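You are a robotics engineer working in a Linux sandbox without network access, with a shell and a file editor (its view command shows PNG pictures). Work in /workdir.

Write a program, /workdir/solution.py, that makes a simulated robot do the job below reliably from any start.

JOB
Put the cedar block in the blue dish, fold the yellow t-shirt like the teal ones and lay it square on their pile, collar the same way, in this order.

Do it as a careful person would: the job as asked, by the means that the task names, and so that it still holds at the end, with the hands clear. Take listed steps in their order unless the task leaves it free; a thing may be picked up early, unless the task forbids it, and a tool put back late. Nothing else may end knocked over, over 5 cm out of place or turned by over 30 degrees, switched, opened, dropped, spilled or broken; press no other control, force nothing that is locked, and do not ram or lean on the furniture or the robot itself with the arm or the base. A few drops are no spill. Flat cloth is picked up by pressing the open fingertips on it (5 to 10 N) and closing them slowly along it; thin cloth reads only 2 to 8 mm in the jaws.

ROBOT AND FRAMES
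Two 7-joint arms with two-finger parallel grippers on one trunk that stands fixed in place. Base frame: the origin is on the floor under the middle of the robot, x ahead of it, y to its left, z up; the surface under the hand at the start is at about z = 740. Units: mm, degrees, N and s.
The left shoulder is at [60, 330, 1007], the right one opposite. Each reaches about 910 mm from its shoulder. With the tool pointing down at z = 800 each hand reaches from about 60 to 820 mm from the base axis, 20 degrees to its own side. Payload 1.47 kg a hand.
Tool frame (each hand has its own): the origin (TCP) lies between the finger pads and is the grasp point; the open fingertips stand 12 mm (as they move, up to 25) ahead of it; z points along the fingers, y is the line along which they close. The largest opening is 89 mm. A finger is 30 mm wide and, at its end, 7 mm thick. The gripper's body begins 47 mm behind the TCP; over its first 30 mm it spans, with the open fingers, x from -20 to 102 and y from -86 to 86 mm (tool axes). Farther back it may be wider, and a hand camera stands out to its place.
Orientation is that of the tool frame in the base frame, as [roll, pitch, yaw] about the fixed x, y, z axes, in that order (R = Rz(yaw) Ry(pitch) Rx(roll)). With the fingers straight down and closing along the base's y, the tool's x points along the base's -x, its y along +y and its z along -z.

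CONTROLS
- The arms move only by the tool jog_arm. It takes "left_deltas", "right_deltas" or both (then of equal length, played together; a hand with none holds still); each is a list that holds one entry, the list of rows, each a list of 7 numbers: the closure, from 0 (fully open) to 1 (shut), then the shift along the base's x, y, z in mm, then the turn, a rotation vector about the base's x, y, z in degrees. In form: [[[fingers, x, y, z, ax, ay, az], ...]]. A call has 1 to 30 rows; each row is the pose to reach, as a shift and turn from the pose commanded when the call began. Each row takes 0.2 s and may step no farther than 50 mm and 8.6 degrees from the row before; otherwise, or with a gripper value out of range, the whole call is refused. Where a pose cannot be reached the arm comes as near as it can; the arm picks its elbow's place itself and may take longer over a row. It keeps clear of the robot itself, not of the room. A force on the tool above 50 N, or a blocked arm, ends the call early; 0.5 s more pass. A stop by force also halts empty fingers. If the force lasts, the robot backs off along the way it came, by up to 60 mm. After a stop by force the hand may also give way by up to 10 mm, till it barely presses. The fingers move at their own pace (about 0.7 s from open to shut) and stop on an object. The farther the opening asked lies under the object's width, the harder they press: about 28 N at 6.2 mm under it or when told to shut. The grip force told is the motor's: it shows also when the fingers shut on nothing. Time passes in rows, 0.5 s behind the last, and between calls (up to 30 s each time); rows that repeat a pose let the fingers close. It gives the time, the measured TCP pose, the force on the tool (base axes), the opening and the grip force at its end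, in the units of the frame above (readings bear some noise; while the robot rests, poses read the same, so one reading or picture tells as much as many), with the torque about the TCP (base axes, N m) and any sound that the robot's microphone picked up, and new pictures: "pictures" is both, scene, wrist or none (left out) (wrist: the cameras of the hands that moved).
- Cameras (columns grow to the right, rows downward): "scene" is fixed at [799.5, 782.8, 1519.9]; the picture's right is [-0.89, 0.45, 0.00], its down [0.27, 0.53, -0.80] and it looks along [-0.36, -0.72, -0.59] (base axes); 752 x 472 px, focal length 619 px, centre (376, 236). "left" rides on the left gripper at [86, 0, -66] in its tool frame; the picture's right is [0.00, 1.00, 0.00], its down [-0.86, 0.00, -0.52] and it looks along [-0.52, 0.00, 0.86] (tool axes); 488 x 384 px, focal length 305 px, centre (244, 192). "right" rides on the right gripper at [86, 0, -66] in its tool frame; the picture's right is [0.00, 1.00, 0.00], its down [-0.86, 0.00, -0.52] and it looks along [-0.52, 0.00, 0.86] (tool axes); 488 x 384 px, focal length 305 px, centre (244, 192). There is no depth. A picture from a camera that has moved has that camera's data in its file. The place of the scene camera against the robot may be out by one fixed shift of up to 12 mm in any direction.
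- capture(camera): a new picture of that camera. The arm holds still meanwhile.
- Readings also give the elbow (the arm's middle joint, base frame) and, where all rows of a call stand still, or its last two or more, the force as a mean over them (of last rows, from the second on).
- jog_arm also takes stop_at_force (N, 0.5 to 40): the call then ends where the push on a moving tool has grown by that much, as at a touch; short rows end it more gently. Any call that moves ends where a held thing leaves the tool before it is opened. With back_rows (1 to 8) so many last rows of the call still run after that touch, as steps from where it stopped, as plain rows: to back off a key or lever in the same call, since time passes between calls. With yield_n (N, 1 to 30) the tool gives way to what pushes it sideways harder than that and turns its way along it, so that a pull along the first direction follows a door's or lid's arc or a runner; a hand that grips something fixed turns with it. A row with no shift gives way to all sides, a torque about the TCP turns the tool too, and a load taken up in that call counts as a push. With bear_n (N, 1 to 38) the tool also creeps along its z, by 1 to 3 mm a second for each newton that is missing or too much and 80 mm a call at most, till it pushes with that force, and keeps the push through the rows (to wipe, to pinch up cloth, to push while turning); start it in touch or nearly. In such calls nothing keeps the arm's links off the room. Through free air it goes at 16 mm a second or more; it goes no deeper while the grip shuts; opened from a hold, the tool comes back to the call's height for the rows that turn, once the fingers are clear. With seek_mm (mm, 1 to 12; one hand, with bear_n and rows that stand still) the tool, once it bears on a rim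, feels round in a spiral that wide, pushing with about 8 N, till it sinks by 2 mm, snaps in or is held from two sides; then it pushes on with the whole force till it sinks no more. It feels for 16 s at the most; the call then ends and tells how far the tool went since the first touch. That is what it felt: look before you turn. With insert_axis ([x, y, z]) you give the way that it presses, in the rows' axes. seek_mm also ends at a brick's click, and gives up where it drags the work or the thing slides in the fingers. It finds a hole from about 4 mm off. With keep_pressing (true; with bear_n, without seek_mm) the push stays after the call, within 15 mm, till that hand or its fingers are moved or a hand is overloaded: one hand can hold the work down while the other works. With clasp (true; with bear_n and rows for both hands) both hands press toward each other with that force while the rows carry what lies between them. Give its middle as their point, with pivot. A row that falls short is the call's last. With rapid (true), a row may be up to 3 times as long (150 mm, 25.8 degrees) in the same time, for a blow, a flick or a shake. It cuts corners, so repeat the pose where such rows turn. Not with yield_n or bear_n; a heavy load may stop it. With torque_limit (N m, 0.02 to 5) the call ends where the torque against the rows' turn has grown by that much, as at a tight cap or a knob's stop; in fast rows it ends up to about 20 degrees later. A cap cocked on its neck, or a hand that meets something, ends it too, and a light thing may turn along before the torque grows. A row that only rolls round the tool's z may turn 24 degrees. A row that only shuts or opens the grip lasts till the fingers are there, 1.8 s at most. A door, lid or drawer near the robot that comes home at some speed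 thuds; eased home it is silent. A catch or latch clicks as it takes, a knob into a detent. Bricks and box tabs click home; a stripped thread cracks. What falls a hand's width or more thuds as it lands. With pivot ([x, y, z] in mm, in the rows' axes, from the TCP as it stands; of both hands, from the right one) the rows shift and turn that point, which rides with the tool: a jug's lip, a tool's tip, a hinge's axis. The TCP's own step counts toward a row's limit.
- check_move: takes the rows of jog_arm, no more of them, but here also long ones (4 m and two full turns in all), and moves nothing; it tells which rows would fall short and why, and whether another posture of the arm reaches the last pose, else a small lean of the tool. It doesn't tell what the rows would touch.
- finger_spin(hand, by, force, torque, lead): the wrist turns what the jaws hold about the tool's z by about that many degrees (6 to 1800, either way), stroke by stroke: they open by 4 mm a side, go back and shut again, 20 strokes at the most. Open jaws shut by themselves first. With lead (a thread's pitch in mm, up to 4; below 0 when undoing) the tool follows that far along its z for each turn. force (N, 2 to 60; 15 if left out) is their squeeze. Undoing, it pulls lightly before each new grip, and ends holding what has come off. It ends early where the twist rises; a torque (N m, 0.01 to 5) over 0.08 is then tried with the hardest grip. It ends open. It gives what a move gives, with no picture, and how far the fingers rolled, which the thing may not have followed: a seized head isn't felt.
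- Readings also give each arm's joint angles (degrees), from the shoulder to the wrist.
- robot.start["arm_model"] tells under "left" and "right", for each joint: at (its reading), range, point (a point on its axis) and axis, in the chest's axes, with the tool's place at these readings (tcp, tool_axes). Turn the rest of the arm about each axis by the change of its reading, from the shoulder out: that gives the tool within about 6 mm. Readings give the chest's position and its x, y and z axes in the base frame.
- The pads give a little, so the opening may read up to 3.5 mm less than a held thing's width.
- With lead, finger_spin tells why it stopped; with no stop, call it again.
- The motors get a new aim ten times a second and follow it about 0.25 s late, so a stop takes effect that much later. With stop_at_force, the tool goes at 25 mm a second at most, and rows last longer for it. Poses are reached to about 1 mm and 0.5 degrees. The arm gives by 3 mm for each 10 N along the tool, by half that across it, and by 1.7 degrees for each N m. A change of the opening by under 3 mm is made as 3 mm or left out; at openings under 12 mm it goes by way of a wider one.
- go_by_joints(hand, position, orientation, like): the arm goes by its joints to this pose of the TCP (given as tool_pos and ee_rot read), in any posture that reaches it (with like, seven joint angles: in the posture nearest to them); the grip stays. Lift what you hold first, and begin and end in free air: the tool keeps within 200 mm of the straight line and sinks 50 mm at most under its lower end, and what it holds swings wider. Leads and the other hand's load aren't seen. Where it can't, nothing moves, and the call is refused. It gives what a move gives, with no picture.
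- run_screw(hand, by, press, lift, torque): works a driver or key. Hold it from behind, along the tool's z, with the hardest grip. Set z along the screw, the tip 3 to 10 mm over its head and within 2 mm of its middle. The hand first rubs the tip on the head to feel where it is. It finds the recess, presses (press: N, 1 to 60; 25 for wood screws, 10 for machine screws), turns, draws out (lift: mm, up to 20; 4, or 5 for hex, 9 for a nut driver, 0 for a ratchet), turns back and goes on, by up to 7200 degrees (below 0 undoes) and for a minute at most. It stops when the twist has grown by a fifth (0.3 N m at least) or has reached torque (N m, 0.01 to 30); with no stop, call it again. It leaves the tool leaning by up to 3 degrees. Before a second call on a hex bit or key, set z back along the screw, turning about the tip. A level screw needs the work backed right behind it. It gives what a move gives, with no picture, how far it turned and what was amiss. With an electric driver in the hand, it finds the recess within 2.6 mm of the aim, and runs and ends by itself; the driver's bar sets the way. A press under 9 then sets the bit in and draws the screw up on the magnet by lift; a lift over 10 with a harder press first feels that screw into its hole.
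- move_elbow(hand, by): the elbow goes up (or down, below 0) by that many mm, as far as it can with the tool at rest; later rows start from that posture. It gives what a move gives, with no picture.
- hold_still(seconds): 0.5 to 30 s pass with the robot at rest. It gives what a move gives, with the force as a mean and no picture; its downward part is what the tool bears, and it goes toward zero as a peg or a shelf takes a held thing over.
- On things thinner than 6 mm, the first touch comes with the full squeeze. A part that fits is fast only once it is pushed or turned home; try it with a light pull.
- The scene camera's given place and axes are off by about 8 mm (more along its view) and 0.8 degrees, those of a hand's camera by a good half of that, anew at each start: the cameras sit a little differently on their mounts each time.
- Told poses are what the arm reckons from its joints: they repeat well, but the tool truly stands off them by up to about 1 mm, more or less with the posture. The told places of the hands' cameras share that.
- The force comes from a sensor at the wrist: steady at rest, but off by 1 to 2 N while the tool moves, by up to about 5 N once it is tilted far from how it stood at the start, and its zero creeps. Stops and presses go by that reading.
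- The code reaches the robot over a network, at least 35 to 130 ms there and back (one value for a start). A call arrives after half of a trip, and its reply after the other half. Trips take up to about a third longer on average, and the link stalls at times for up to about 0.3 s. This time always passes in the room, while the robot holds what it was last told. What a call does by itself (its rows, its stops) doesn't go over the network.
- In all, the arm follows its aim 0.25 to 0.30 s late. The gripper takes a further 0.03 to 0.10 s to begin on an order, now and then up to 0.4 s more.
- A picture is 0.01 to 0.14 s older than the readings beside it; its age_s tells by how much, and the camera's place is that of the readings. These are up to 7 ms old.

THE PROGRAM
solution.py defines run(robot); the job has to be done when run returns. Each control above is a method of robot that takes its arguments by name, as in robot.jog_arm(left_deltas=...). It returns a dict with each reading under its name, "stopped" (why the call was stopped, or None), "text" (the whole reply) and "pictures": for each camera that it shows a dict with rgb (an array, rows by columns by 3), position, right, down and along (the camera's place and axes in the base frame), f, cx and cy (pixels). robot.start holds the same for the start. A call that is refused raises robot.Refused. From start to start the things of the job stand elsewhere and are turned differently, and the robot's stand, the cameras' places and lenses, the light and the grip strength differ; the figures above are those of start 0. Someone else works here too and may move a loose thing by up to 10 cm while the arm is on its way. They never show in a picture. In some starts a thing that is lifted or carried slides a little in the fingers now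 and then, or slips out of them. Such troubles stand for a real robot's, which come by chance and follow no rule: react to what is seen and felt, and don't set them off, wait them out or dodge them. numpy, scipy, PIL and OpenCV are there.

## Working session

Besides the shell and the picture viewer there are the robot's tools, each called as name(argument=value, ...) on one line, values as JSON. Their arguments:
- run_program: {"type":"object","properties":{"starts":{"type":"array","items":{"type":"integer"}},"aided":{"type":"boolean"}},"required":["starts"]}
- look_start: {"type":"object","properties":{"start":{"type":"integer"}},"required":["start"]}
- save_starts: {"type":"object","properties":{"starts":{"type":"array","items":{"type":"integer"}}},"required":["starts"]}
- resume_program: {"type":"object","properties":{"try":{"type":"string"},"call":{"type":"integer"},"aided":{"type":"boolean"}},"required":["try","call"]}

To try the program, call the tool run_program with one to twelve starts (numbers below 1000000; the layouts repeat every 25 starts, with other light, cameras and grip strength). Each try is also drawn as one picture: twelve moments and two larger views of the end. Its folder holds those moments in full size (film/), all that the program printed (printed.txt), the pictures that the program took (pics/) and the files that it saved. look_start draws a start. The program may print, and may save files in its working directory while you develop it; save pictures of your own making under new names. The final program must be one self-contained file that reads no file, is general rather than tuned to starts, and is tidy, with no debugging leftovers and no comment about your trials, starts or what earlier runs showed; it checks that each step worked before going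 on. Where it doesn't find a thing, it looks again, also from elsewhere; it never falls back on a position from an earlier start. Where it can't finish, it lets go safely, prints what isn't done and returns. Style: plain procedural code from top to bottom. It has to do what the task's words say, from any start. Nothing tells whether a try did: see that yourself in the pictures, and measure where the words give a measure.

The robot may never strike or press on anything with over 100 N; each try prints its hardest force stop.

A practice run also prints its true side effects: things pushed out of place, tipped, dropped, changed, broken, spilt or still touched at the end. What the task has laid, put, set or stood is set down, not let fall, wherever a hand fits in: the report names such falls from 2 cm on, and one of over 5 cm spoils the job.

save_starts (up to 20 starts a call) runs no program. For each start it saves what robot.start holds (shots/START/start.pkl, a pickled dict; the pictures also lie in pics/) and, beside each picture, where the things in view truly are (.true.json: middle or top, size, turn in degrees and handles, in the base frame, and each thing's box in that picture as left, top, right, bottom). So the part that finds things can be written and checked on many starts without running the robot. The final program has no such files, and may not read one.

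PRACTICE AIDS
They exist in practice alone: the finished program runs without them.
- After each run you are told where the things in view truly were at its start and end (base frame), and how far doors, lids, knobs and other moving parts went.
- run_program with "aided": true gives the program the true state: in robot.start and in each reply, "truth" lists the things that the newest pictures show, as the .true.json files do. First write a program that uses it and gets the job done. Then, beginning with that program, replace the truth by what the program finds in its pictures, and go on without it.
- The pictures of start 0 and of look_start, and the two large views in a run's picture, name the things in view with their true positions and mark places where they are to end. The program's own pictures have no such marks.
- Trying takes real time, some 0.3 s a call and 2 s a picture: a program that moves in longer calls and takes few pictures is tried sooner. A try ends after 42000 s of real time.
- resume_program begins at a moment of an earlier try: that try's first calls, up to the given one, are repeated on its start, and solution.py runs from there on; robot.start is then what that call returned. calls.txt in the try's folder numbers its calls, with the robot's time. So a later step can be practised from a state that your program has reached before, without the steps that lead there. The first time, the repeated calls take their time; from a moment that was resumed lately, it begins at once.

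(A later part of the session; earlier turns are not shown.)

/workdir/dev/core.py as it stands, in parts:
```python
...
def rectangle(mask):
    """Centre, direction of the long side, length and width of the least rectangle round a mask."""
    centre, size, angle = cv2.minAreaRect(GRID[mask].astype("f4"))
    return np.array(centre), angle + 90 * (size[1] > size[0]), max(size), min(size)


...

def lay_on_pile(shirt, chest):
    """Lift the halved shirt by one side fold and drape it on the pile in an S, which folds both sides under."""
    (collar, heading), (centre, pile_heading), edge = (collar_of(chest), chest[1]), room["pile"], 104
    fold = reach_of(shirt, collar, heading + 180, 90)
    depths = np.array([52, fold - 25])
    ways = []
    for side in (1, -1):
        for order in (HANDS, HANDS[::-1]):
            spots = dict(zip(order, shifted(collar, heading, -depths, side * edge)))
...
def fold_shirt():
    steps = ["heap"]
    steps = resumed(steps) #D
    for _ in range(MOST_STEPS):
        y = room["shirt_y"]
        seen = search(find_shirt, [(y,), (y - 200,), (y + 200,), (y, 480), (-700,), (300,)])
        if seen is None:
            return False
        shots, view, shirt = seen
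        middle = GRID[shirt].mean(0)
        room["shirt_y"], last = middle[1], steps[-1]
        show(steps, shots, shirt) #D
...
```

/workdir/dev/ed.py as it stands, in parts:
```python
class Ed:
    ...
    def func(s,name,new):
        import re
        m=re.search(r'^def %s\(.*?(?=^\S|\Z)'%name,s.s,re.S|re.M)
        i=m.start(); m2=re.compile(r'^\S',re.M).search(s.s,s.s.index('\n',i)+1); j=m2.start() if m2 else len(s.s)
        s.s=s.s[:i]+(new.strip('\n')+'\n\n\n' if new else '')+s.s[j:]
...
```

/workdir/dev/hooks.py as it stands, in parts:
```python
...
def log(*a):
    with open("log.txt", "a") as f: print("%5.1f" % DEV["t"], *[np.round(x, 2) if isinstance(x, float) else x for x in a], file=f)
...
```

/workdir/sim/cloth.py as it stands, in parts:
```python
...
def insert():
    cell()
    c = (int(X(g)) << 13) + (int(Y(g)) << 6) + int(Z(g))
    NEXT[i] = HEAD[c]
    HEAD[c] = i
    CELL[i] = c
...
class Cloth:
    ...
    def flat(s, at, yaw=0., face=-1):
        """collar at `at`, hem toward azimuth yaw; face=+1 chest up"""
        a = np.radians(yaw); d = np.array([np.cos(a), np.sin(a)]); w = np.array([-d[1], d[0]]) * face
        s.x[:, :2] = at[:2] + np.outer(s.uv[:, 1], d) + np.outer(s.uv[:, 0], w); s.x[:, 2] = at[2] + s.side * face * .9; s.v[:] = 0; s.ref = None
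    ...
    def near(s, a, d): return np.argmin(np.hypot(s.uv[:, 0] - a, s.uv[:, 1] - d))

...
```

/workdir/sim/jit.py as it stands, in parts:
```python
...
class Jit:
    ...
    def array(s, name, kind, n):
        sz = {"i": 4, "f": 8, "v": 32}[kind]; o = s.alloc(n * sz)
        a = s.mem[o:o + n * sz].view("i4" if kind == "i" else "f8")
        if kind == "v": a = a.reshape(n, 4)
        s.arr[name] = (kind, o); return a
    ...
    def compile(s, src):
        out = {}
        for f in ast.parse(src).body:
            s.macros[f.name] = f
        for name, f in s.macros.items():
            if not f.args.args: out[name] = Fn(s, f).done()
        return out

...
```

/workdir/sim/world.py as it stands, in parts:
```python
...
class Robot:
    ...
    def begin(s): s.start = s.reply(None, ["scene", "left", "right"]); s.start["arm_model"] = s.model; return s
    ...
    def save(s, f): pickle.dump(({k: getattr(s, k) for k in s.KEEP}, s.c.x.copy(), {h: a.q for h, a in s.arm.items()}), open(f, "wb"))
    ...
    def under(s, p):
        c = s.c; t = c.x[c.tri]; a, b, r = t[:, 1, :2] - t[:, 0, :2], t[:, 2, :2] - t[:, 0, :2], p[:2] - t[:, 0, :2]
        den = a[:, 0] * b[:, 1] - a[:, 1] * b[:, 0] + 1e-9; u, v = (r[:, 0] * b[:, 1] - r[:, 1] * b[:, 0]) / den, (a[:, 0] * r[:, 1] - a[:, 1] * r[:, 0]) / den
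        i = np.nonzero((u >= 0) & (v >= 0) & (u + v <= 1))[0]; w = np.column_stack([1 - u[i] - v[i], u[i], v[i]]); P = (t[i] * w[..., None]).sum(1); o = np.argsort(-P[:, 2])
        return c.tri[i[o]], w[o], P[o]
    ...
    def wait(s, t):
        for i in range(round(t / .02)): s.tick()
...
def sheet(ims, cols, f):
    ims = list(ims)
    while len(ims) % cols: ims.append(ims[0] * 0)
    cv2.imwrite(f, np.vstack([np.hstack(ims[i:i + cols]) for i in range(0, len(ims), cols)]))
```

```bash
cd /workdir; cat dev/hooks.py dev/build.py dev/ed.py sim/go.py; cat sim/world.py
```

```text
import pickle
DEV = dict(t=0, pics=[], truth=None, n=0, calls=0)
def log(*a):
    with open("log.txt", "a") as f: print("%5.1f" % DEV["t"], *[np.round(x, 2) if isinstance(x, float) else x for x in a], file=f)
def heard(r):
    DEV["t"] = r.get("time_s", DEV["t"]); DEV["calls"] += 1
    if r.get("truth"): DEV["truth"] = r["truth"]
    if "left_tool_pos" in r or "right_tool_pos" in r:
        log("      |", *["%s %s w%.1f f%s q%s" % (h[0], np.round(r[h + "_tool_pos"]).astype(int).tolist(), r[h + "_grip_width"], np.round(r[h + "_contact_force"]).astype(int).tolist(), np.round(r[h + "_joint angles"]).astype(int).tolist()) for h in HANDS if h + "_tool_pos" in r], r.get("stopped") or "")
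def keep(hand, shot, reply): DEV["pics"].append((DEV["t"], hand, dict(shot), reply.get("truth")))
def glance(name):
    p = arms["robot"].capture(camera="scene")["pictures"]["scene"]
    cv2.imwrite("g%02d_%s.png" % (DEV["n"], name.replace(" ", "_")), p["rgb"][..., ::-1])
def show(steps, shots, shirt):
    DEV["n"] += 1; v = top_view(shots, TABLE + 5 if steps[-1] != "piled" else room["pile_top"] + 8)
    im = np.clip(cv2.cvtColor(v, cv2.COLOR_HSV2BGR) * 190, 0, 255).astype("u1"); ij = lambda p: tuple(int(x) for x in ((np.array(p[:2]) - GRID[0, 0]) / CELL)[::-1])
    for c in corners(shirt): cv2.circle(im, ij(c[0]), 2, (0, 0, 255), -1)
    T = [t for t in DEV["truth"] or [] if "own_corners" in t]
    if T:
        for p, col in zip(T[0]["own_corners"] + [T[0]["neck"]], [(255, 0, 0), (255, 255, 0), (0, 255, 0), (255, 0, 255), (255, 255, 255)]): cv2.circle(im, ij(p), 4, col, 1)
    c = ij([room["front"] + 270, GRID[shirt].mean(0)[1]]); im = cv2.getRectSubPix(im, (380, 330), c)[::-1, ::-1].copy()
    cv2.putText(im, "%d %s t=%d" % (DEV["n"], steps[-1], DEV["t"]), (4, 14), 0, .5, (0, 255, 255)); cv2.imwrite("v%02d.png" % DEV["n"], im)
    log("=====", DEV["n"], steps, "area", area(shirt), T)
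    pickle.dump(dict(steps=list(steps), shots=[dict(s, rgb=s["rgb"].astype("f2")) for s in shots], truth=T, room={k: (v.astype("f2") if np.ndim(v) == 2 else v) if isinstance(v, np.ndarray) else v for k, v in room.items() if k != "shots"},
                     arms={h: {k: arms[h][k] for k in ("grey", "mount")} for h in HANDS}, t=DEV["t"]), open("s%02d.pkl" % DEV["n"], "wb"))
def resume(robot): return False
def resumed(steps): return steps
def finish(): log("end", DEV["truth"])
import sys,re
src=open('/workdir/dev/core.py').read(); hooks=open('/workdir/dev/hooks.py').read()
out=''.join(hooks if l.rstrip().endswith('#H') else l for l in src.splitlines(True))
open('/workdir/solution.py','w').write(out)
class Ed:
    def __init__(s,f='/workdir/dev/core.py'): s.f=f; s.s=open(f).read()
    def __call__(s,a,b):
        assert s.s.count(a)==1,(a,s.s.count(a)); s.s=s.s.replace(a,b)
    def func(s,name,new):
        import re
        m=re.search(r'^def %s\(.*?(?=^\S|\Z)'%name,s.s,re.S|re.M)
        i=m.start(); m2=re.compile(r'^\S',re.M).search(s.s,s.s.index('\n',i)+1); j=m2.start() if m2 else len(s.s)
        s.s=s.s[:i]+(new.strip('\n')+'\n\n\n' if new else '')+s.s[j:]
    def save(s): open(s.f,'w').write(s.s)
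"""go.py tag k[:seed] ... : run dev/core.py in the local simulator"""
import sys, os, glob, time, traceback
sys.path.insert(0,'/workdir/sim'); from world import *
def true(rb):
    pc,pa=np.array(rb.box['pile'][0][:2]),np.radians(rb.box['pile'][1]); q=(rb.c.x[:,:2]-pc)@np.array([[np.cos(pa),-np.sin(pa)],[np.sin(pa),np.cos(pa)]])
    return 'TRUE',np.int_([q[:,0].min(),q[:,0].max(),q[:,1].min(),q[:,1].max(),rb.c.x[:,2].min(),rb.c.x[:,2].max()]).tolist(),np.int_(q[rb.c.near(0,12)]).tolist(),np.int_(q[rb.c.near(0,185)]).tolist()
tag=sys.argv[1]; src=open('/workdir/dev/core.py').read(); opts=[a for a in sys.argv[2:] if '=' in a]
for a in sys.argv[2:]:
    if '=' in a: continue
    k,seed=(list(map(int,a.split(':')))+[0])[:2]; d=f'/workdir/tmp/{tag}/{k}_{seed}'; os.makedirs(d,exist_ok=True); os.chdir(d)
    for f in glob.glob('*'): os.remove(f)
    t0=time.time(); rb=Robot(k,seed,verbose=False,lb=[15,12,18][seed%3]); rb.film=None; g={}; exec(compile(src,'core.py','exec'),g)
    for o in opts: exec(o,g,None) if not o.startswith('rb.') else exec(o)
    rb.warn=lambda m,rb=rb,g=g: (m.split(':')[0] not in rb.warned[-2:]) and (rb.warned.append(m.split(':')[0]),g['log']('!!',m))
    if g.get('START'):
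        F=rb.F; py=PILE[k%25][1]; yc=py-(370 if py>-200 else 330); fl=g['START']=='flat'
        rb.c.flat(np.array([F+(490 if fl else 60) if F<370 and py>-200 else F+(330 if fl else 60),yc,744.]),180 if fl else 0,1 if fl else -1); rb.quiet=0; rb.wait(1); rb.block=[np.array([*rb.box['dish'][0][:2],754.]),rb.box['dish'][1]]; rb.begin()
        g['resumed']=lambda s,g=g: (g['room'].update(laid_along=0,let_go_at={}),[g['START']])[1]
    else: rb.heap().begin()
    g['log']('camerr',{h:e[0].round(1) for h,e in rb.camerr.items()})
    try: g['run'](rb)
    except Exception: traceback.print_exc()
    L=open('log.txt').read().splitlines(); st=[l for l in L if '=====' in l]
    print(a,'t',round(rb.t),'active',round(rb.active),'real',round(time.time()-t0),st and st[-1].split('area')[0][12:],[l[6:] for l in L if 'on pile' in l],true(rb),sorted(set(rb.warned)),flush=True)
    fs=sorted(glob.glob('v*.png'))
    cv2.imwrite('v99.png',cv2.resize(rb.top(np.array(rb.box['pile'][0][:2]),f=1.8),(380,330)))
    if fs: sheet([cv2.imread(f) for f in fs]+[cv2.resize(rb.top(np.array(rb.box['pile'][0][:2]),f=1.8),(380,330))],5,'all.png')
import pickle, sys, numpy as np, cv2
from scipy.spatial.transform import Rotation as Rot
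from cloth import Cloth
HANDS = ("left", "right")
FRONT = [360,365,360,310,315,255,320,280,290,370,320,405,255,220,320,375,345,415,255,265,315,405,260,420,325]
PILE = [(253,7,-76),(190,9,-91),(205,203,-57),(281,59,-114),(262,-240,-57),(222,155,-112),(268,209,-90),(302,-143,-64),(268,-3,-94),(175,83,-95),(241,83,-112),(192,81,-82),(321,-327,-114),(280,148,-114),(201,40,-107),(234,30,-59),(352,-143,-67),(300,-98,-91),(260,57,-119),(205,34,-77),(312,75,-90),(196,172,-95),(290,22,-66),(245,-45,-97),(210,58,-113)]
DISH = [(119,289,170),(224,219,-167),(213,454,-171),(209,282,176),(223,18,-157),(170,377,169),(259,479,-153),(131,169,-176),(220,228,159),(278,281,-177),(195,319,-169),(112,384,174),(136,-80,153),(113,418,-144),(109,268,161),(273,270,161),(113,-20,-179),(318,93,-179),(316,307,178),(230,269,167),(118,311,176),(232,430,180),(229,251,168),(311,240,172),(211,294,172)]
HEAP = [(624,-431),(627,-432),(630,-214),(700,-471),(674,-701),(591,-368),(688,-166),(621,-540),(696,-486),(635,-459),(729,-373),(826,-330),(565,-755),(539,-323),(592,-444),(628,-376),(673,-662),(797,-485),(633,-347),(665,-436),(676,-392),(770,-311),(549,-436),(814,-493),(678,-480)]
CAM = np.array([[0, 1, 0], [-0.857, 0, -0.515], [-0.515, 0, 0.857]]).T
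def tip(w): return 25 - 13 * (w / 89) ** 2
def rodr(a, t):
    K = np.array([[0, -a[2], a[1]], [a[2], 0, -a[0]], [-a[1], a[0], 0]]); return np.eye(3) + np.sin(t) * K + (1 - np.cos(t)) * K @ K
class Arm:
    def __init__(s, m):
        s.m = m; s.at = np.radians(m["at"]); s.lim = np.radians(m["range"]); s.pt = np.array(m["point"]) + [0, 0, 1007]
        s.ax = np.array(m["axis"]); s.ax /= np.linalg.norm(s.ax, axis=1)[:, None]; s.tcp = np.array(m["tcp"]) + [0, 0, 1007]; s.R0 = np.array(m["tool_axes"]).T; s.q = s.at.copy()
    def fk(s, q):
        R, t = np.eye(3), np.zeros(3); P, A = [], []
        for k in range(7):
            p, a = R @ s.pt[k] + t, R @ s.ax[k]; P.append(p); A.append(a); M = rodr(a, q[k] - s.at[k]); R, t = M @ R, M @ (t - p) + p
        return R @ s.tcp + t, R @ s.R0, np.array(P), np.array(A)
    def ik(s, p, R, q, n=40):
        q = q.copy(); R = R.as_matrix()
        for it in range(n):
            x, M, P, A = s.fk(q); e = np.r_[p - x, 250 * cv2.Rodrigues(R @ M.T)[0].ravel()]
            if it and np.linalg.norm(e) < .3: break
            J = np.vstack([np.cross(A, x - P).T, 250 * A.T]); room = np.minimum(q - s.lim[:, 0], s.lim[:, 1] - q)
            w = np.clip(room / .3, .02, 1); J = J * w; e *= min(1, 80 / np.linalg.norm(e))
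            inv = J.T @ np.linalg.inv(J @ J.T + 30 * np.eye(6)); z = (it < 3) * (-.05 * q * [0, 0, 1, 0, 1, 0, 0] - .3 * np.sign(q - s.lim.mean(1)) * np.clip(.5 - room, 0, 1))
            q = np.clip(q + w * (inv @ e + z - inv @ (J @ z)), s.lim[:, 0], s.lim[:, 1])
        return q, np.linalg.norm(e)
def tex():
    im = np.zeros((480, 540, 3), "u1"); im[:] = 170, 134, 62; back = im.copy(); o = np.array([270, 0])
    for t in (im, back):
        for sg in (1, -1):
            for ln in ([(155, 52), (146, 110), (150, 165), (170, 200)], [(240, 142), (201, 205)], [(0, 452), (170, 452)], [(66, 5), (45, 45 if t is im else 25), (0, 58 if t is im else 28)]):
                cv2.polylines(t, [np.int32(np.array(ln) * [sg, 1] + o)], False, (150, 115, 45), 2)
    cv2.circle(im, (270, 132), 21, (215, 205, 175), -1); im[160:176, 218:322] = 70, 95, 105; im[176:194, 218:322] = 215, 205, 175
    return im, back
class Refused(Exception): pass
class Robot:
    Refused = Refused
    def __init__(s, k, seed=0, verbose=True, **kw):
        s.rng = np.random.default_rng(seed + 100 * k); s.k = k = k % 25; s.F = F = FRONT[k]; s.c = Cloth(**kw); s.verbose = verbose
        st = pickle.load(open(f"/workdir/shots/{k}/start.pkl", "rb")); s.arm = {h: Arm(st["arm_model"][h]) for h in HANDS}; s.scene = st["pictures"]["scene"]
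        px, py, pa = PILE[k]; dx, dy, da = DISH[k]
        s.box = dict(table=((F + 287, py - 250, 720), 0, (575, 1400, 40), 3), pile=((F + px, py, 751), pa + 90, (244, 215, 60), 8), shorts=((F + 200, py - s.rng.uniform(745, 800), 738), 0, (317, 278, 36), 4),
                     wall=((F + 625, 0, 1000), 0, (100, 3000, 2000), 3), dish=((F + dx, dy, 740), da, (130, 100, 36), 4), stand=((45, 0, 715), 0, (220, 900, 50), 3))
        s.block = [np.array([F + px + 5., py + 2, 791]), pa + 10.]; s.block_in = None
        s.c.boxes(list(s.box.values())); s.tex = tex(); s.t = 0; s.active = 0; s.calls = 0; s.quiet = 1; s.film = []; s.warned = []
        s.cmd = {h: (np.array(st[h + "_tool_pos"]), Rot.from_euler("xyz", st[h + "_ee_rot"], degrees=True)) for h in HANDS}
        s.mid = dict(s.cmd); s.aim = dict(s.cmd); s.pose = dict(s.cmd); s.w = {h: 88.7 for h in HANDS}; s.wcmd = dict(s.w); s.att = {h: None for h in HANDS}
        s.force = {h: np.zeros(3) for h in HANDS}; s.press = {h: 0 for h in HANDS}; s.grab = (-45, 8, 300, 8); s.layers = 99; s.slip = 0; s.miss = 0
        s.camerr = {h: (s.rng.normal(0, 2.5, 3), Rot.from_rotvec(s.rng.normal(0, .005, 3))) for h in HANDS}; s.model = st["arm_model"]
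        s.c.flat(np.array([F + 40, py - 370, 744.]))
    def heap(s):
        c = s.c; hx, hy = HEAP[s.k]; c.flat(np.array([hx, hy, 1100.]), s.rng.uniform(0, 360), s.rng.choice([1, -1])); i = c.near(s.rng.normal(*s.grab[:2]), s.rng.normal(*s.grab[2:])); c.x[:, :2] += [hx, hy] - c.x[i, :2]
        c.x[:, 2] += s.rng.normal(0, .3, len(c.x)); c.ref = None; A = c.A; c.boxes([s.box["table"]])
        for t in range(130):
            A["AI"][:4] = i; A["AW"][0, :3] = 1, 0, 0; A["AT"][0, :3] = hx, hy, np.interp(t, [0, 60, 130], [1100, 1100, 850]); A["AV"][0] = 0; A["N"][7] = 1; c.step(40)
        A["N"][7] = 0; c.boxes(list(s.box.values())); s.quiet = 0; s.wait(1); s.t = 0; s.active = 0; return s
    def begin(s): s.start = s.reply(None, ["scene", "left", "right"]); s.start["arm_model"] = s.model; return s
    KEEP = "t active calls cmd mid aim pose w wcmd att block block_in box camerr".split()
    def save(s, f): pickle.dump(({k: getattr(s, k) for k in s.KEEP}, s.c.x.copy(), {h: a.q for h, a in s.arm.items()}), open(f, "wb"))
    def load(s, f):
        d, x, q = pickle.load(open(f, "rb")); s.__dict__.update(d); s.c.x[:] = x; s.c.v[:] = 0; s.c.ref = None; s.c.boxes(list(s.box.values()))
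        for h in q: s.arm[h].q = q[h]
        return s
    def warn(s, m):
        if m.split(":")[0] not in s.warned[-3:]:
            s.warned.append(m.split(":")[0]); print(f"   !! t={s.t:.1f} {m}", flush=True)
    def ground(s, P):
        z = np.zeros(len(P))
        for n, (c, yaw, size, r) in s.box.items():
            l = (P[:, :2] - c[:2]) @ Rot.from_euler("z", yaw, degrees=True).as_matrix()[:2, :2]
            top = c[2] + size[2] / 2 if n != "dish" else np.where((abs(l) < [56, 41]).all(1), 744, 758)
            z = np.where((abs(l) < np.array(size[:2]) / 2).all(1), np.maximum(z, top), z)
        return z
    def under(s, p):
        c = s.c; t = c.x[c.tri]; a, b, r = t[:, 1, :2] - t[:, 0, :2], t[:, 2, :2] - t[:, 0, :2], p[:2] - t[:, 0, :2]
        den = a[:, 0] * b[:, 1] - a[:, 1] * b[:, 0] + 1e-9; u, v = (r[:, 0] * b[:, 1] - r[:, 1] * b[:, 0]) / den, (a[:, 0] * r[:, 1] - a[:, 1] * r[:, 0]) / den
        i = np.nonzero((u >= 0) & (v >= 0) & (u + v <= 1))[0]; w = np.column_stack([1 - u[i] - v[i], u[i], v[i]]); P = (t[i] * w[..., None]).sum(1); o = np.argsort(-P[:, 2])
        return c.tri[i[o]], w[o], P[o]
    def grasp(s, h):
        p, R = s.pose[h]; w = s.w[h]; rows = []; loc = R.inv().apply(s.c.x - p)
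        if s.rng.random() < s.miss: return None
        if s.press[h] > 1:
            ys = np.linspace(-w / 2 - 3, w / 2 + 3, 9); most = 0
            for xt in (-11, 0, 11):
                cov = [y for y in ys if len(s.under(p + R.apply([xt, y, tip(w)]))[0])]
                if len(cov) < 3: continue
                q = p + R.apply([xt, np.mean(cov), tip(w)]); T, W, P = s.under(q); m = min((P[:, 2] < q[2] + 45).sum(), s.layers); most = max(most, m)
                for l in range(len(T) - m, len(T)): rows.append((T[l], W[l], R.inv().apply(P[l] - p), np.array([xt, 0, 24 - np.ptp(cov) * .3 - (len(T) - l) * 3.6]), 1))
            if not rows: return None
            width = 4 * most
        else:
            i = np.nonzero((abs(loc[:, 0]) < 19) & (abs(loc[:, 1]) < w / 2 + 2) & (loc[:, 2] > -20) & (loc[:, 2] < 26))[0]
            if not len(i): return None
            width = 3 + .7 * len(i); rank = np.argsort(np.argsort(loc[i, 1])) / len(i) - .5
            rows = [([j] * 3, [1, 0, 0], loc[j], np.array([loc[j, 0], r * width * 2, loc[j, 2]]), 2) for j, r in zip(i, rank)]
        a = dict(zip("T W a b kind".split(), map(np.array, zip(*rows)))); a.update(w0=w, width=min(width, 25), shut=False, last=None)
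        if s.verbose: print(f"   .. t={s.t:.1f} {h} takes", sorted({tuple(np.int_(np.round((s.c.uv[t] * ww[:, None]).sum(0) / 20) * 20).tolist()) for t, ww, k in zip(a["T"], a["W"], a["kind"]) if k})[:8], "w", round(width, 1))
        return a
    def tick(s, dt=.02):
        c = s.c; A = c.A; m = 0; part = {}
        for h in HANDS:
            for src, dst in ((s.cmd, s.mid), (s.mid, s.aim)):
                k = dt / .11; dst[h] = (dst[h][0] + k * (src[h][0] - dst[h][0]), Rot.from_rotvec(k * (src[h][1] * dst[h][1].inv()).as_rotvec()) * dst[h][1])
            p, R = s.aim[h]; w = s.w[h]
            tips = p + R.apply([[x, y * (w / 2 + 3), tip(w)] for x in (-13, 13) for y in (-1, 1)]); pen = max(0, (s.ground(tips) + 1.5 - tips[:, 2]).max())
            if s.block_in == h: b = p + R.apply(s.block_at); pen = max(pen, s.ground(b[None])[0] + 10 - b[2])
            if pen > 12: s.warn(f"{h} presses hard: {pen / .3:.0f} N at {p.round()}")
            s.pose[h] = (p + [0, 0, min(pen, 30)], R); s.press[h] = pen / .3; p = s.pose[h][0]
            if s.wcmd[h] < w - .5 and s.att[h] is None and w > 15 and not s.block_in:
                if np.linalg.norm(p - s.block[0]) < 25: s.block_in = h; s.block_at = R.inv().apply(s.block[0] - p); s.block_yaw = s.block[1] - R.as_euler("xyz", degrees=True)[2]
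                elif s.press[h] > 1 or s.wcmd[h] < 5: s.att[h] = s.grasp(h)
            if s.block_in == h:
                s.block = [p + R.apply(s.block_at), s.block_yaw + R.as_euler("xyz", degrees=True)[2]]
                if s.wcmd[h] > 42: s.block_in = None; s.block[0][2] = s.ground(s.block[0][None])[0] + 10
            a = s.att[h]; floor = 38 if s.block_in == h else a["width"] if a else 0
            s.w[h] = w = max(floor, w + np.clip(s.wcmd[h] - w, -127 * dt, 127 * dt))
            if a and (a["shut"] and s.wcmd[h] > a["width"] + 3 and (s.press[h] < .5 or w > a["w0"] - 1 or a["kind"][0] == 2) or not a["shut"] and s.wcmd[h] > a["w0"] + 1): s.att[h] = a = None
            if a and a["shut"] and s.press[h] < .5 and s.rng.random() < s.slip * dt: s.att[h] = a = None; s.lost = True; s.warn(h + " SLIP")
            if a:
                f = np.clip((a["w0"] - w) / (a["w0"] - a["width"]), 0, 1); a["shut"] |= f > .99
                use = (a["kind"] != 0) | (f < .35 and not a["shut"]); ff = np.where(a["kind"] == 0, min(1, 2 * f), f)[:, None]
                goal = p + R.apply(a["a"] + ff ** [1, 1, .6] * (a["b"] - a["a"])); last = goal if a["last"] is None else a["last"]; a["last"] = goal; n = use.sum(); part[h] = slice(m, m + n)
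                A["AI"][4 * m:4 * (m + n)] = np.column_stack([a["T"], a["T"][:, 0]])[use].ravel(); A["AW"][m:m + n, :3] = a["W"][use]; A["AT"][m:m + n, :3] = last[use]; A["AV"][m:m + n, :3] = (goal - last)[use] * c.dt / dt; m += n
        A["N"][7] = m; A["AF"][:] = 0; s.t += dt
        if m or s.quiet < .3:
            c.step(round(dt / c.dt)); s.active += dt; s.quiet = s.quiet + dt if not m and np.percentile(abs(c.v), 99.5) < 6 else 0
        for h in HANDS:
            f = A["AF"][part[h], :3].sum(0) * 8e-5 * 1e-3 / c.dt / dt * 2 if h in part else np.zeros(3)
            s.force[h] = .7 * s.force[h] + .3 * (f + [0, 0, s.press[h]])
        if s.film is not None and m and round(s.t / dt) % 25 == 0: s.film.append((s.t, c.x.astype("f4")))
    def bodies(s, h):
        p, R = s.pose[h]; P = s.arm[h].fk(s.arm[h].q)[2]
        pts = [(p + R.apply(l), r) for l, r in (((0, 0, 5), 18), ((0, -55, -62), 28), ((0, 55, -62), 28), ((86, 0, -70), 25), ((0, 0, -110), 45), ((0, 0, -170), 45), ((0, 0, -240), 50))]
        return pts + [(P[4] + (P[3] - P[4]) * t, 50) for t in (0, .3, .6, 1)]
    def clearance(s):
        B = {h: s.bodies(h) for h in HANDS}; gap = min(np.linalg.norm(a - b) - ra - rb for a, ra in B["left"] for b, rb in B["right"])
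        if gap < 15: s.warn(f"hands close: {gap:.0f}")
        for h in HANDS:
            for i, (p, r) in enumerate(B[h][1:]):
                if p[0] + r > s.F + 565: s.warn(f"{h} near wall: part {i + 1}")
                elif p[2] - r < s.ground(p + np.array([[0, 0, 0], [r * .7, 0, 0], [-r * .7, 0, 0], [0, r * .7, 0], [0, -r * .7, 0]])).clip(0, 781).max() + 3: s.warn(f"{h} body low: part {i + 1} {p.round()}")
    def wait(s, t):
        for i in range(round(t / .02)): s.tick()
    def rows(s, kw):
        D = {h: np.array(kw[h + "_deltas"][0], float) for h in HANDS if kw.get(h + "_deltas")}
        if len({len(d) for d in D.values()}) != 1: raise Refused("lengths")
        return D
    def check_move(s, **kw): raise NotImplementedError
    def jog_arm(s, pictures="none", bear_n=None, stop_at_force=None, rapid=False, **kw):
        D = s.rows(kw); k = 3 if rapid else 1; s.lost = False
        for h, d in D.items():
            e = np.vstack([np.zeros(7), d]); r = Rot.from_rotvec(e[:, 4:], degrees=True)
            if len(d) > 30 or np.linalg.norm(np.diff(e[:, 1:4], axis=0), axis=1).max() > 50.001 * k or np.degrees((r[1:] * r[:-1].inv()).magnitude()).max() > 8.601 * k or d[:, 0].min() < 0 or d[:, 0].max() > 1: raise Refused("row too long")
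        base = dict(s.cmd); stopped = None; creep = {h: np.zeros(3) for h in D}; f0 = dict(s.press)
        if bear_n:
            for i in range(200):
                todo = [h for h in D if s.press[h] < bear_n - 1]
                if not todo: break
                for h in todo: creep[h] += s.cmd[h][1].apply([0, 0, .35]); s.cmd[h] = (base[h][0] + creep[h], base[h][1])
                s.tick()
        for i in range(len(next(iter(D.values())))):
            goal = {h: (base[h][0] + d[i, 1:4], Rot.from_rotvec(d[i, 4:], degrees=True) * base[h][1]) for h, d in D.items()}; short = False; n = 10
            for h in D:
                q, err = s.arm[h].ik(*goal[h], s.arm[h].q); n = max(n, int(np.degrees(abs(q - s.arm[h].q).max()) / 90 / .02)); s.arm[h].q = q
                if err > 3:
                    x, M = s.arm[h].fk(q)[:2]; s.warn(f"{h} falls short: {err:.0f} at {goal[h][0].round()} q {np.degrees(q).round()}"); goal[h] = (x, Rot.from_matrix(M)); short = True
                if stop_at_force: n = max(n, int(np.linalg.norm(goal[h][0] - s.cmd[h][0]) / .5))
                if abs(88.7 * (1 - D[h][i, 0]) - s.wcmd[h]) > 1 and np.linalg.norm(goal[h][0] + creep[h] - s.cmd[h][0]) < .1: n = max(n, int(abs(88.7 * (1 - D[h][i, 0]) - s.w[h]) / 2.54) + 8)
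                s.wcmd[h] = 88.7 * (1 - D[h][i, 0])
            a = {h: (s.cmd[h][0] - creep[h], s.cmd[h][1]) for h in D}
            for j in range(1, n + 1):
                for h in D:
                    if bear_n: creep[h] += s.cmd[h][1].apply([0, 0, np.clip((bear_n - s.press[h]) * .04, -.5, .35)])
                    s.cmd[h] = (a[h][0] + creep[h] + (goal[h][0] - a[h][0]) * j / n, Rot.from_rotvec(j / n * (goal[h][1] * a[h][1].inv()).as_rotvec()) * a[h][1])
                s.tick()
                if stop_at_force and any(s.press[h] - f0[h] > stop_at_force for h in D): stopped = "force"; s.cmd = dict(s.aim); s.mid = dict(s.aim); break
            s.clearance()
            if s.lost: stopped = "the held thing left the tool"
            if short or stopped: break
        s.wait(.6)
        return s.reply(stopped, {"none": [], "scene": ["scene"], "wrist": list(D), "both": ["scene", *D]}[pictures])
    def hold_still(s, seconds): s.wait(seconds); return s.reply(None, [])
    def go_by_joints(s, hand, position, orientation, like=None):
        h = hand; R = Rot.from_euler("xyz", orientation, degrees=True); p = np.array(position, float); arm = s.arm[h]
        for t in range(8):
            q, err = arm.ik(p, R, (np.radians(like) if like else arm.q) + (t > 0) * s.rng.normal(0, .4, 7), 100)
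            if err < 2: break
        else: raise Refused(f"no posture for {p}")
        q0 = arm.q
        for j in range(1, 131):
            if j % 5 == 0: arm.q = q0 + (q - q0) * j / 130; x, M = arm.fk(arm.q)[:2]; s.cmd[h] = (x, Rot.from_matrix(M)); s.clearance()
            s.tick()
        s.cmd[h] = (p, R); s.wait(.7); return s.reply(None, [])
    def capture(s, camera): s.wait(.1); return dict(pictures={camera: s.picture(camera)}, stopped=None, text="")
    def reply(s, stopped, cams):
        s.calls += 1; r = dict(stopped=stopped, text="", time_s=round(s.t, 1), pictures={c: s.picture(c) for c in cams})
        if cams: r["truth"] = [dict(own_corners=[s.c.x[s.c.near(*p)].round().tolist() for p in ((170, 467), (-170, 467), (-253, 153), (253, 153))], neck=s.c.x[s.c.near(0, 12)].round().tolist())]
        for h in HANDS:
            p, R = s.pose[h]; r.update({h + "_tool_pos": p.round(1).tolist(), h + "_ee_rot": R.as_euler("xyz", degrees=True).round(1).tolist(), h + "_grip_width": round(float(s.w[h]), 1), h + "_contact_force": s.force[h].round(1).tolist(), h + "_joint angles": np.degrees(s.arm[h].q).round(1).tolist()})
        return r
    def picture(s, cam):
        if cam == "scene": told = {k: v for k, v in s.scene.items() if k != "rgb"}; return dict(told, rgb=s.render(told, 752, 472))
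        p, R = s.pose[cam]; M = R.as_matrix() @ CAM; mk = lambda p, M: dict(position=p, right=M[:, 0], down=M[:, 1], along=M[:, 2], f=305., cx=244., cy=192., age_s=.05)
        e, E = s.camerr[cam]; return dict(mk(p + R.apply([86, 0, -66]), M), rgb=s.render(mk(p + R.apply(e + [86, 0, -66]), (R * E).as_matrix() @ CAM), 488, 384, cam))
    def render(s, c, W, H, own=None):
        M = np.column_stack([c["right"], c["down"], c["along"]]); o = c["position"]
        u, v = np.meshgrid((np.arange(W, dtype="f4") + .5 - c["cx"]) / c["f"], (np.arange(H, dtype="f4") + .5 - c["cy"]) / c["f"]); d = (np.stack([u, v, np.ones_like(u)], -1) @ M.T).astype("f4")
        Z = np.full((H, W), 4000, "f4"); im = np.zeros((H, W, 3), "f4"); im[:] = 62, 36, 24
        col = dict(table=(150, 148, 140), pile=(50, 90, 85), shorts=(76, 82, 57), wall=(95, 105, 130), dish=(55, 75, 95), stand=(25, 25, 25), block=(150, 100, 70), finger=(16, 16, 17))
        items = [(n, np.array(b[0]), Rot.from_euler("z", b[1], degrees=True), b[2]) for n, b in s.box.items()] + [("block", s.block[0], Rot.from_euler("z", s.block[1], degrees=True), (70, 40, 20))]
        for h in HANDS:
            p, R = s.pose[h]
            for sg in (-1, 1): items.append(("finger", p + R.apply([0, sg * (s.w[h] / 2 + 6), tip(s.w[h]) - 40]), R, (30, 12, 80)))
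            if h != own: items += [("finger", p + R.apply([0, 0, -70]), R, (50, 130, 46)), ("table", p + R.apply([0, 0, -190]), R, (80, 80, 200))]
        for n, ctr, R, size in items:
            half = np.array(size, "f4") / 2; cs = (ctr + R.apply(np.array([[a, b, e] for a in (-1, 1) for b in (-1, 1) for e in (-1, 1)]) * half) - o) @ M; sl = np.s_[:, :]
            if cs[:, 2].max() < 0: continue
            if cs[:, 2].min() > 1:
                px = cs[:, :2] / cs[:, 2:] * c["f"] + [c["cx"], c["cy"]]; lo, hi = np.clip(px.min(0), 0, [W, H]).astype(int), np.clip(px.max(0) + 2, 0, [W, H]).astype(int); sl = np.s_[lo[1]:hi[1], lo[0]:hi[0]]
            ol = R.inv().apply(o - ctr).astype("f4"); dl = d[sl] @ R.as_matrix().astype("f4") + 1e-9; t1, t2 = (-half - ol) / dl, (half - ol) / dl; tn = np.minimum(t1, t2); tf = np.maximum(t1, t2)
            t = np.maximum(np.maximum(tn[..., 0], tn[..., 1]), tn[..., 2]); hit = (t < np.minimum(np.minimum(tf[..., 0], tf[..., 1]), tf[..., 2])) & (t > 0) & (t < Z[sl]); Z[sl][hit] = t[hit]
            k = np.array(col[n], "f4") * np.where(tn[..., 2][hit] == t[hit], 1, .6)[:, None]
            if n == "pile":
                l = ol + dl[hit] * t[hit][:, None]; k[(np.hypot(l[:, 0] + 32, l[:, 1]) < 22) | (abs(l[:, 0] + 83) < 12) & (abs(l[:, 1]) < 59)] = 170, 166, 145
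            im[sl][hit] = k
        A = s.c.A; q = (s.c.x - o) @ M; A["SC"][:, :2] = q[:, :2] / np.maximum(q[:, 2:], 1) * c["f"] + [c["cx"], c["cy"]]; A["SC"][:, 2] = q[:, 2]; A["SIZE"][:] = W, H, 0, 0
        zb = A["ZB"].reshape(472, 752)[:H, :W]; zb[:] = Z; s.c.f["normals"](); s.c.f["raster"](); hit = zb < Z
        uv = A["UVB"].reshape(472, 752, 4)[:H, :W][hit]; n = A["NB"].reshape(472, 752, 4)[:H, :W][hit][:, :3]; n /= np.linalg.norm(n, axis=1)[:, None] + 1e-9
        i, j = uv[:, 1].astype(int).clip(0, 479), (uv[:, 0] + 270).astype(int).clip(0, 539); uv[:, 2] = np.sign((n * d[hit]).sum(1)); n *= -uv[:, 2:3]
        im[hit] = np.where(uv[:, 2:3] > 0, s.tex[0][i, j], s.tex[1][i, j]) * (.55 + .42 * (n @ [-.3, .25, .92]).clip(0, 1))[:, None]
        z = np.minimum(zb, 1200).astype("f4"); im *= 1 - np.clip(z - cv2.GaussianBlur(z, (0, 0), 3), 0, 4)[..., None] * .07
        return np.clip(cv2.GaussianBlur(im, (0, 0), .7) + s.rng.normal(0, 2, im.shape), 0, 255).astype("u1")
    def top(s, at=None, size=(420, 340), f=1.):
        keep = s.pose; s.pose = {h: (np.array([0, 0, 9000.]), Rot.identity()) for h in HANDS}
        at = (s.c.x.min(0) + s.c.x.max(0))[:2] / 2 if at is None else at
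        im = s.render(dict(position=np.array([*at, 1640.]), right=np.array([0, -1., 0]), down=np.array([-1., 0, 0]), along=np.array([0, 0, -1.]), f=450. * f, cx=size[0] / 2, cy=size[1] / 2), *size); s.pose = keep
        return im[..., ::-1].copy()
    def side(s, size=(420, 340)):
        o = np.array([-350., s.c.x[:, 1].mean() + 250, 1350]); a = s.c.x.mean(0) - o; a /= np.linalg.norm(a); r = np.cross(a, [0, 0, 1]); r /= np.linalg.norm(r)
        return s.render(dict(position=o, right=r, down=np.cross(a, r), along=a, f=560., cx=size[0] / 2, cy=size[1] / 2), *size)[..., ::-1].copy()
def sheet(ims, cols, f):
    ims = list(ims)
    while len(ims) % cols: ims.append(ims[0] * 0)
    cv2.imwrite(f, np.vstack([np.hstack(ims[i:i + cols]) for i in range(0, len(ims), cols)]))
```

```bash
cd /workdir/sim; cat > /workdir/sim/gsec.py <<'EOF'
"""cross-sections of the drape"""
import sys, os, glob
sys.path.insert(0,'/workdir/sim'); from world import *
src=open('/workdir/dev/core.py').read(); k=int(sys.argv[1]); opts=sys.argv[2:]
d='/workdir/tmp/gsec'; os.makedirs(d,exist_ok=True); os.chdir(d)
for f in glob.glob('*'): os.remove(f)
rb=Robot(k,0,verbose=True,lb=15); g={}; exec(compile(src,'core.py','exec'),g); g['MOST_STEPS']=3
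for o in opts: exec(o,g,None)
F=rb.F; py=PILE[k%25][1]; yc=py-370
rb.c.flat(np.array([F+490,yc,744.]),180,1); rb.quiet=0; rb.wait(1); rb.block=[np.array([*rb.box['dish'][0][:2],754.]),rb.box['dish'][1]]; rb.begin()
g['resumed']=lambda s: (g['room'].update(laid_along=0,let_go_at={}),['flat'])[1]
lp=g['lay_on_pile']
def wrapped(*a):
    rb.film=[]; return lp(*a)
g['lay_on_pile']=wrapped
g['run'](rb); rb.film.append((rb.t,rb.c.x.copy()))
pc,pa=np.array(rb.box['pile'][0][:2]),np.radians(rb.box['pile'][1]); M=np.array([[np.cos(pa),-np.sin(pa)],[np.sin(pa),np.cos(pa)]])
uv=rb.c.uv; ims=[]
for t,x in rb.film[-14:]:
    im=np.full((260,300,3),255,'u1'); q=(x[:,:2]-pc)@M; P=lambda a,z:(int(150+a/2),int(250-(z-740)/2))
    cv2.rectangle(im,P(-107,781),P(107,740),(150,150,0),1)
    for depth,col in ((130,(0,0,255)),(200,(255,0,0)),(340,(0,160,0))):
        i=np.nonzero(abs(uv[:,1]-depth)<11)[0]
        for j in i: cv2.circle(im,P(q[j,1],x[j,2]),1+(abs(uv[j,0])<8)*2,col,-1)
    cv2.putText(im,'%.1f'%t,(3,12),0,.4,(0,0,0)); ims.append(im)
ims.append(cv2.resize(rb.top(pc,f=1.8),(300,260)))
sheet(ims,5,'sec.png'); q=(rb.c.x[:,:2]-pc)@M
print(np.int_([q[:,0].min(),q[:,0].max(),q[:,1].min(),q[:,1].max()]),np.int_(q[rb.c.near(0,12)]),np.int_(q[rb.c.near(0,185)]))
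os.system("grep -v '|' log.txt | tail -14")
EOF
timeout 300 python3 gsec.py 0
```

```text
   .. t=24.5 left takes [(-140, 240), (-120, 240)] w 4
   .. t=24.5 right takes [(140, 240), (160, 240)] w 4
   .. t=41.5 left takes [(-120, 400), (-120, 420), (-100, 40), (-100, 60)] w 8
   .. t=41.5 right takes [(-100, 180), (-100, 200), (-100, 260), (-100, 280)] w 8
   !! t=45.0 hands close: 13
 20.2 pinch left [ 615. -218.] yaw -80 tilt 22.0 askew 12
 20.2 pinch right [ 608. -512.] yaw -93 tilt 0.0 askew -2
 37.1 ===== 2 ['flat', 'halved'] area 82904.0 [{'own_corners': [[590.0, -467.0, 742.0], [611.0, -128.0, 742.0], [485.0, -69.0, 742.0], [505.0, -473.0, 742.0]], 'neck': [600.0, -278.0, 745.0]}]
 37.1 print [ 428. -286.] 2.2 sun 50 -1 band [ 19. 101.] 1912 1236
 37.1 chest [1. 1. 1.]
 37.1 hem (0, None, 0, 0)
 37.1 halved 233.25 [0.63 0.67]
 37.1 pile way [1, 12, 1247, 30] 1 left far; fold 233.25
 37.1 pinch left [ 556. -177.] yaw 4 tilt 0.0 askew 2
 37.1 pinch right [ 400. -183.] yaw 3 tilt 20 askew 1
 57.8 ===== 3 ['flat', 'halved', 'piled'] area 61508.0 [{'own_corners': [[696.0, 1.0, 783.0], [692.0, 156.0, 742.0], [568.0, 61.0, 783.0], [567.0, 13.0, 783.0]], 'neck': [695.0, 85.0, 786.0]}]
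 57.8 print [528.  44.] 14.5 sun 51 1 band [ 21. 100.] 2004 1228
 57.8 on pile [-129. -120.   94.  105.] [-87. -78. 155. 163.] [-72.  56.]
 57.8 end [{'own_corners': [[696.0, 1.0, 783.0], [692.0, 156.0, 742.0], [568.0, 61.0, 783.0], [567.0, 13.0, 783.0]], 'neck': [695.0, 85.0, 786.0]}]
[-130  112  -88  170] [98 56] [-70  55]
```

View /workdir/tmp/gsec/sec.png

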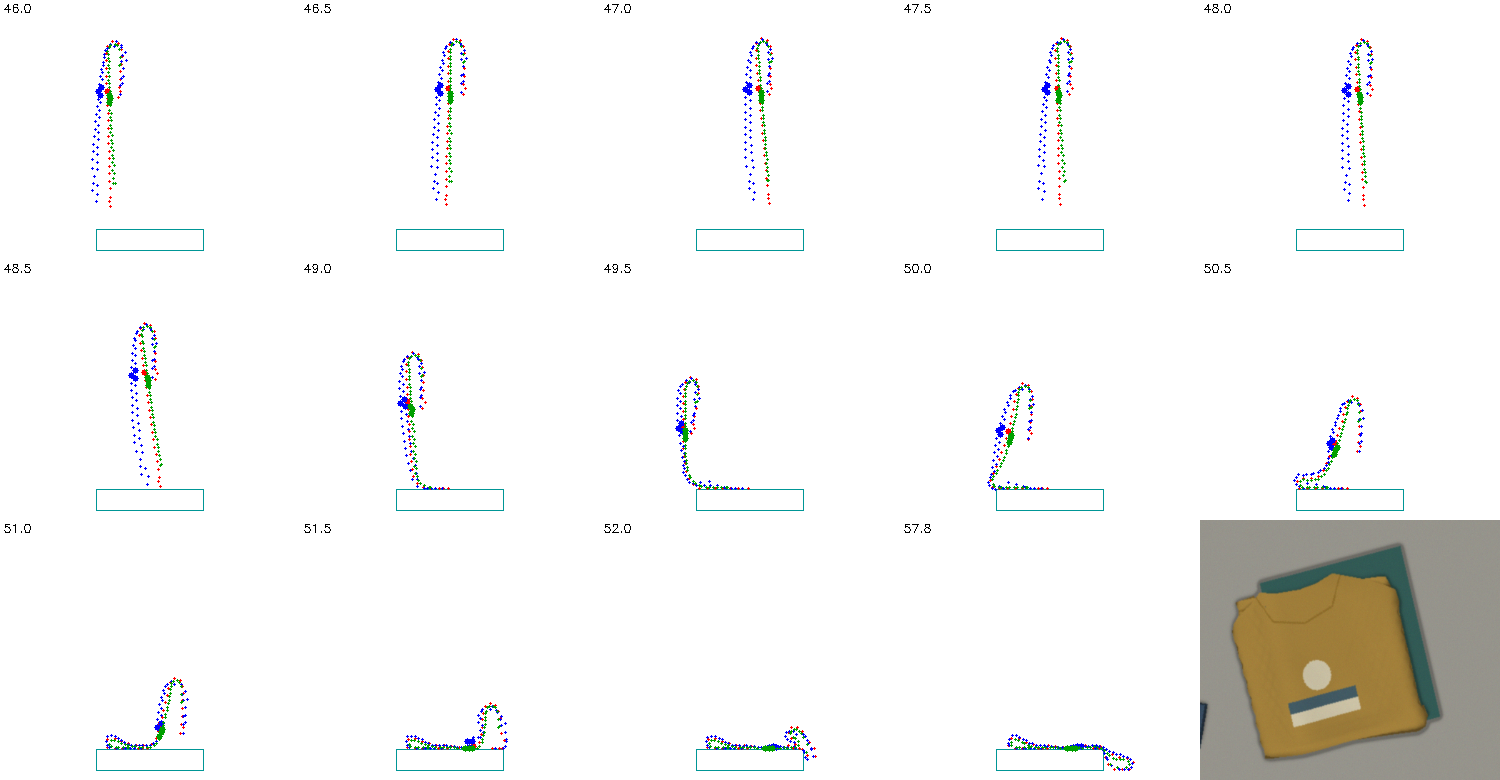

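```bash
cd /workdir; python3 - <<'EOF'
import sys; sys.path.insert(0,'dev'); from ed import Ed
e=Ed()
e.func('drape_path','''
def drape_path(edge):
    """The hands' way over the pile, as (offset toward their own side, height), that folds both sides of the shirt under."""
    return DRAPE
''')
e("SHIFT, OVER, POWER = -25, -10, 1.2\n","")
e("arms = {}  #","DRAPE = [(30, 370), (30, 340), (-140, 175), (-140, 165), (-20, 85), (60, 35), (100, 14)]\n\narms = {}  #")
e.save()
EOF
cd sim; timeout 300 python3 gsec.py 0 | tail -1
```

```text
[-131  112 -100  129] [96 11] [-72  10]
```

View /workdir/tmp/gsec/sec.png

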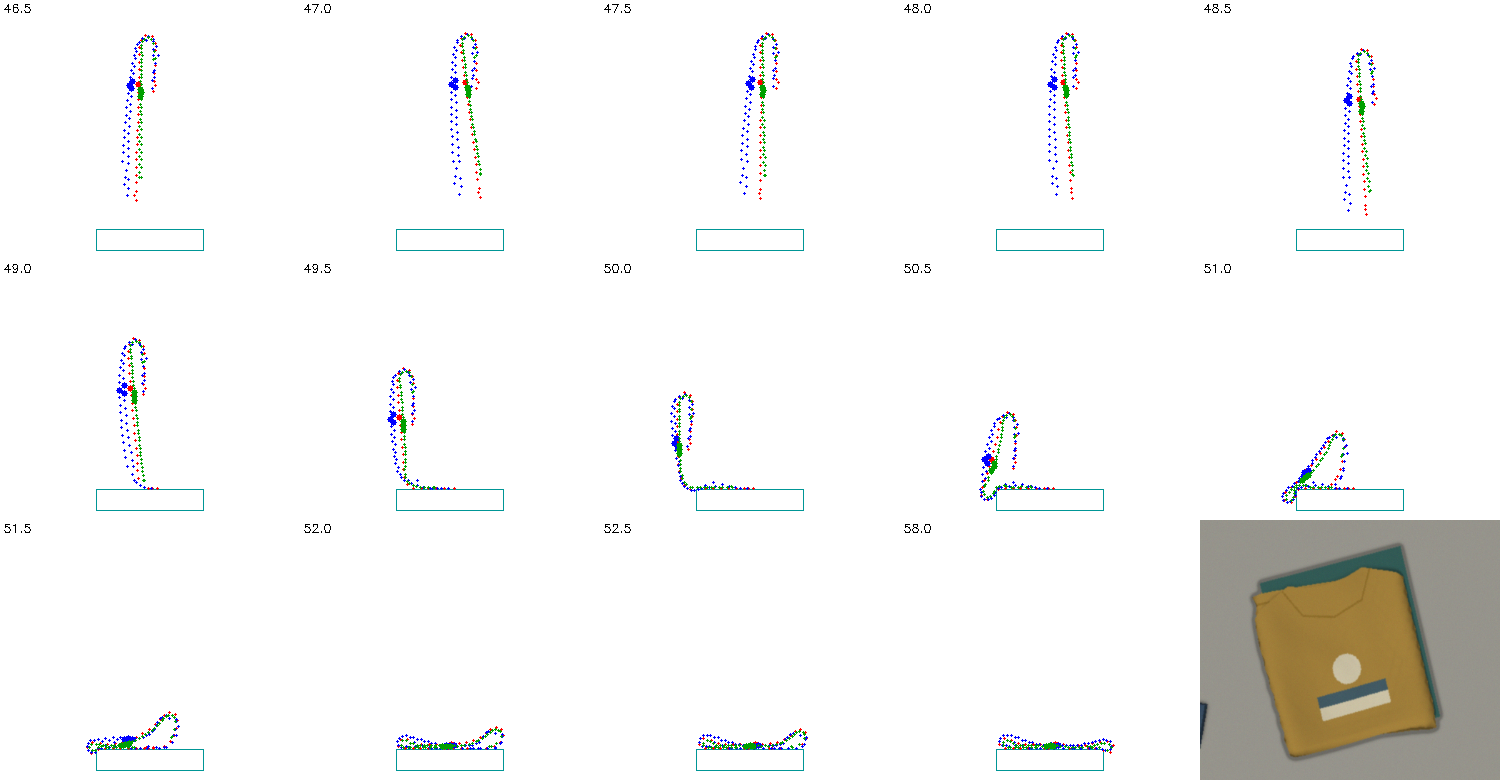

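```bash
cd /workdir; python3 - <<'EOF'
import sys; sys.path.insert(0,'dev'); from ed import Ed
e=Ed()
e("(60, 35), (100, 14)]","(55, 35), (90, 14)]")
e("fold / 2 - depths.mean() + 4, side * offset","fold / 2 - depths.mean() + 10, side * offset")
e.save()
EOF
python3 dev/build.py; python3 -c "import ast;ast.parse(open('solution.py').read())"; cd sim; timeout 200 python3 go.py A 5:1 MOST_STEPS=3; (nohup python3 go.py B 0 1 2 3 4 5 6 7 8 9 10 11 12 13 14 15 16 17 18 19 20 21 22 23 24 "START='flat'" MOST_STEPS=3 > /workdir/tmp/B.txt 2>&1 &)
```

```text
The shirt does not lie folded on the pile.
5:1 t 94 active 37 real 41 3 ['heap', 'strand', 'strand']  [] ('TRUE', [-54, 179, -643, -181, 741, 773], [134, -382], [20, -417]) []
```

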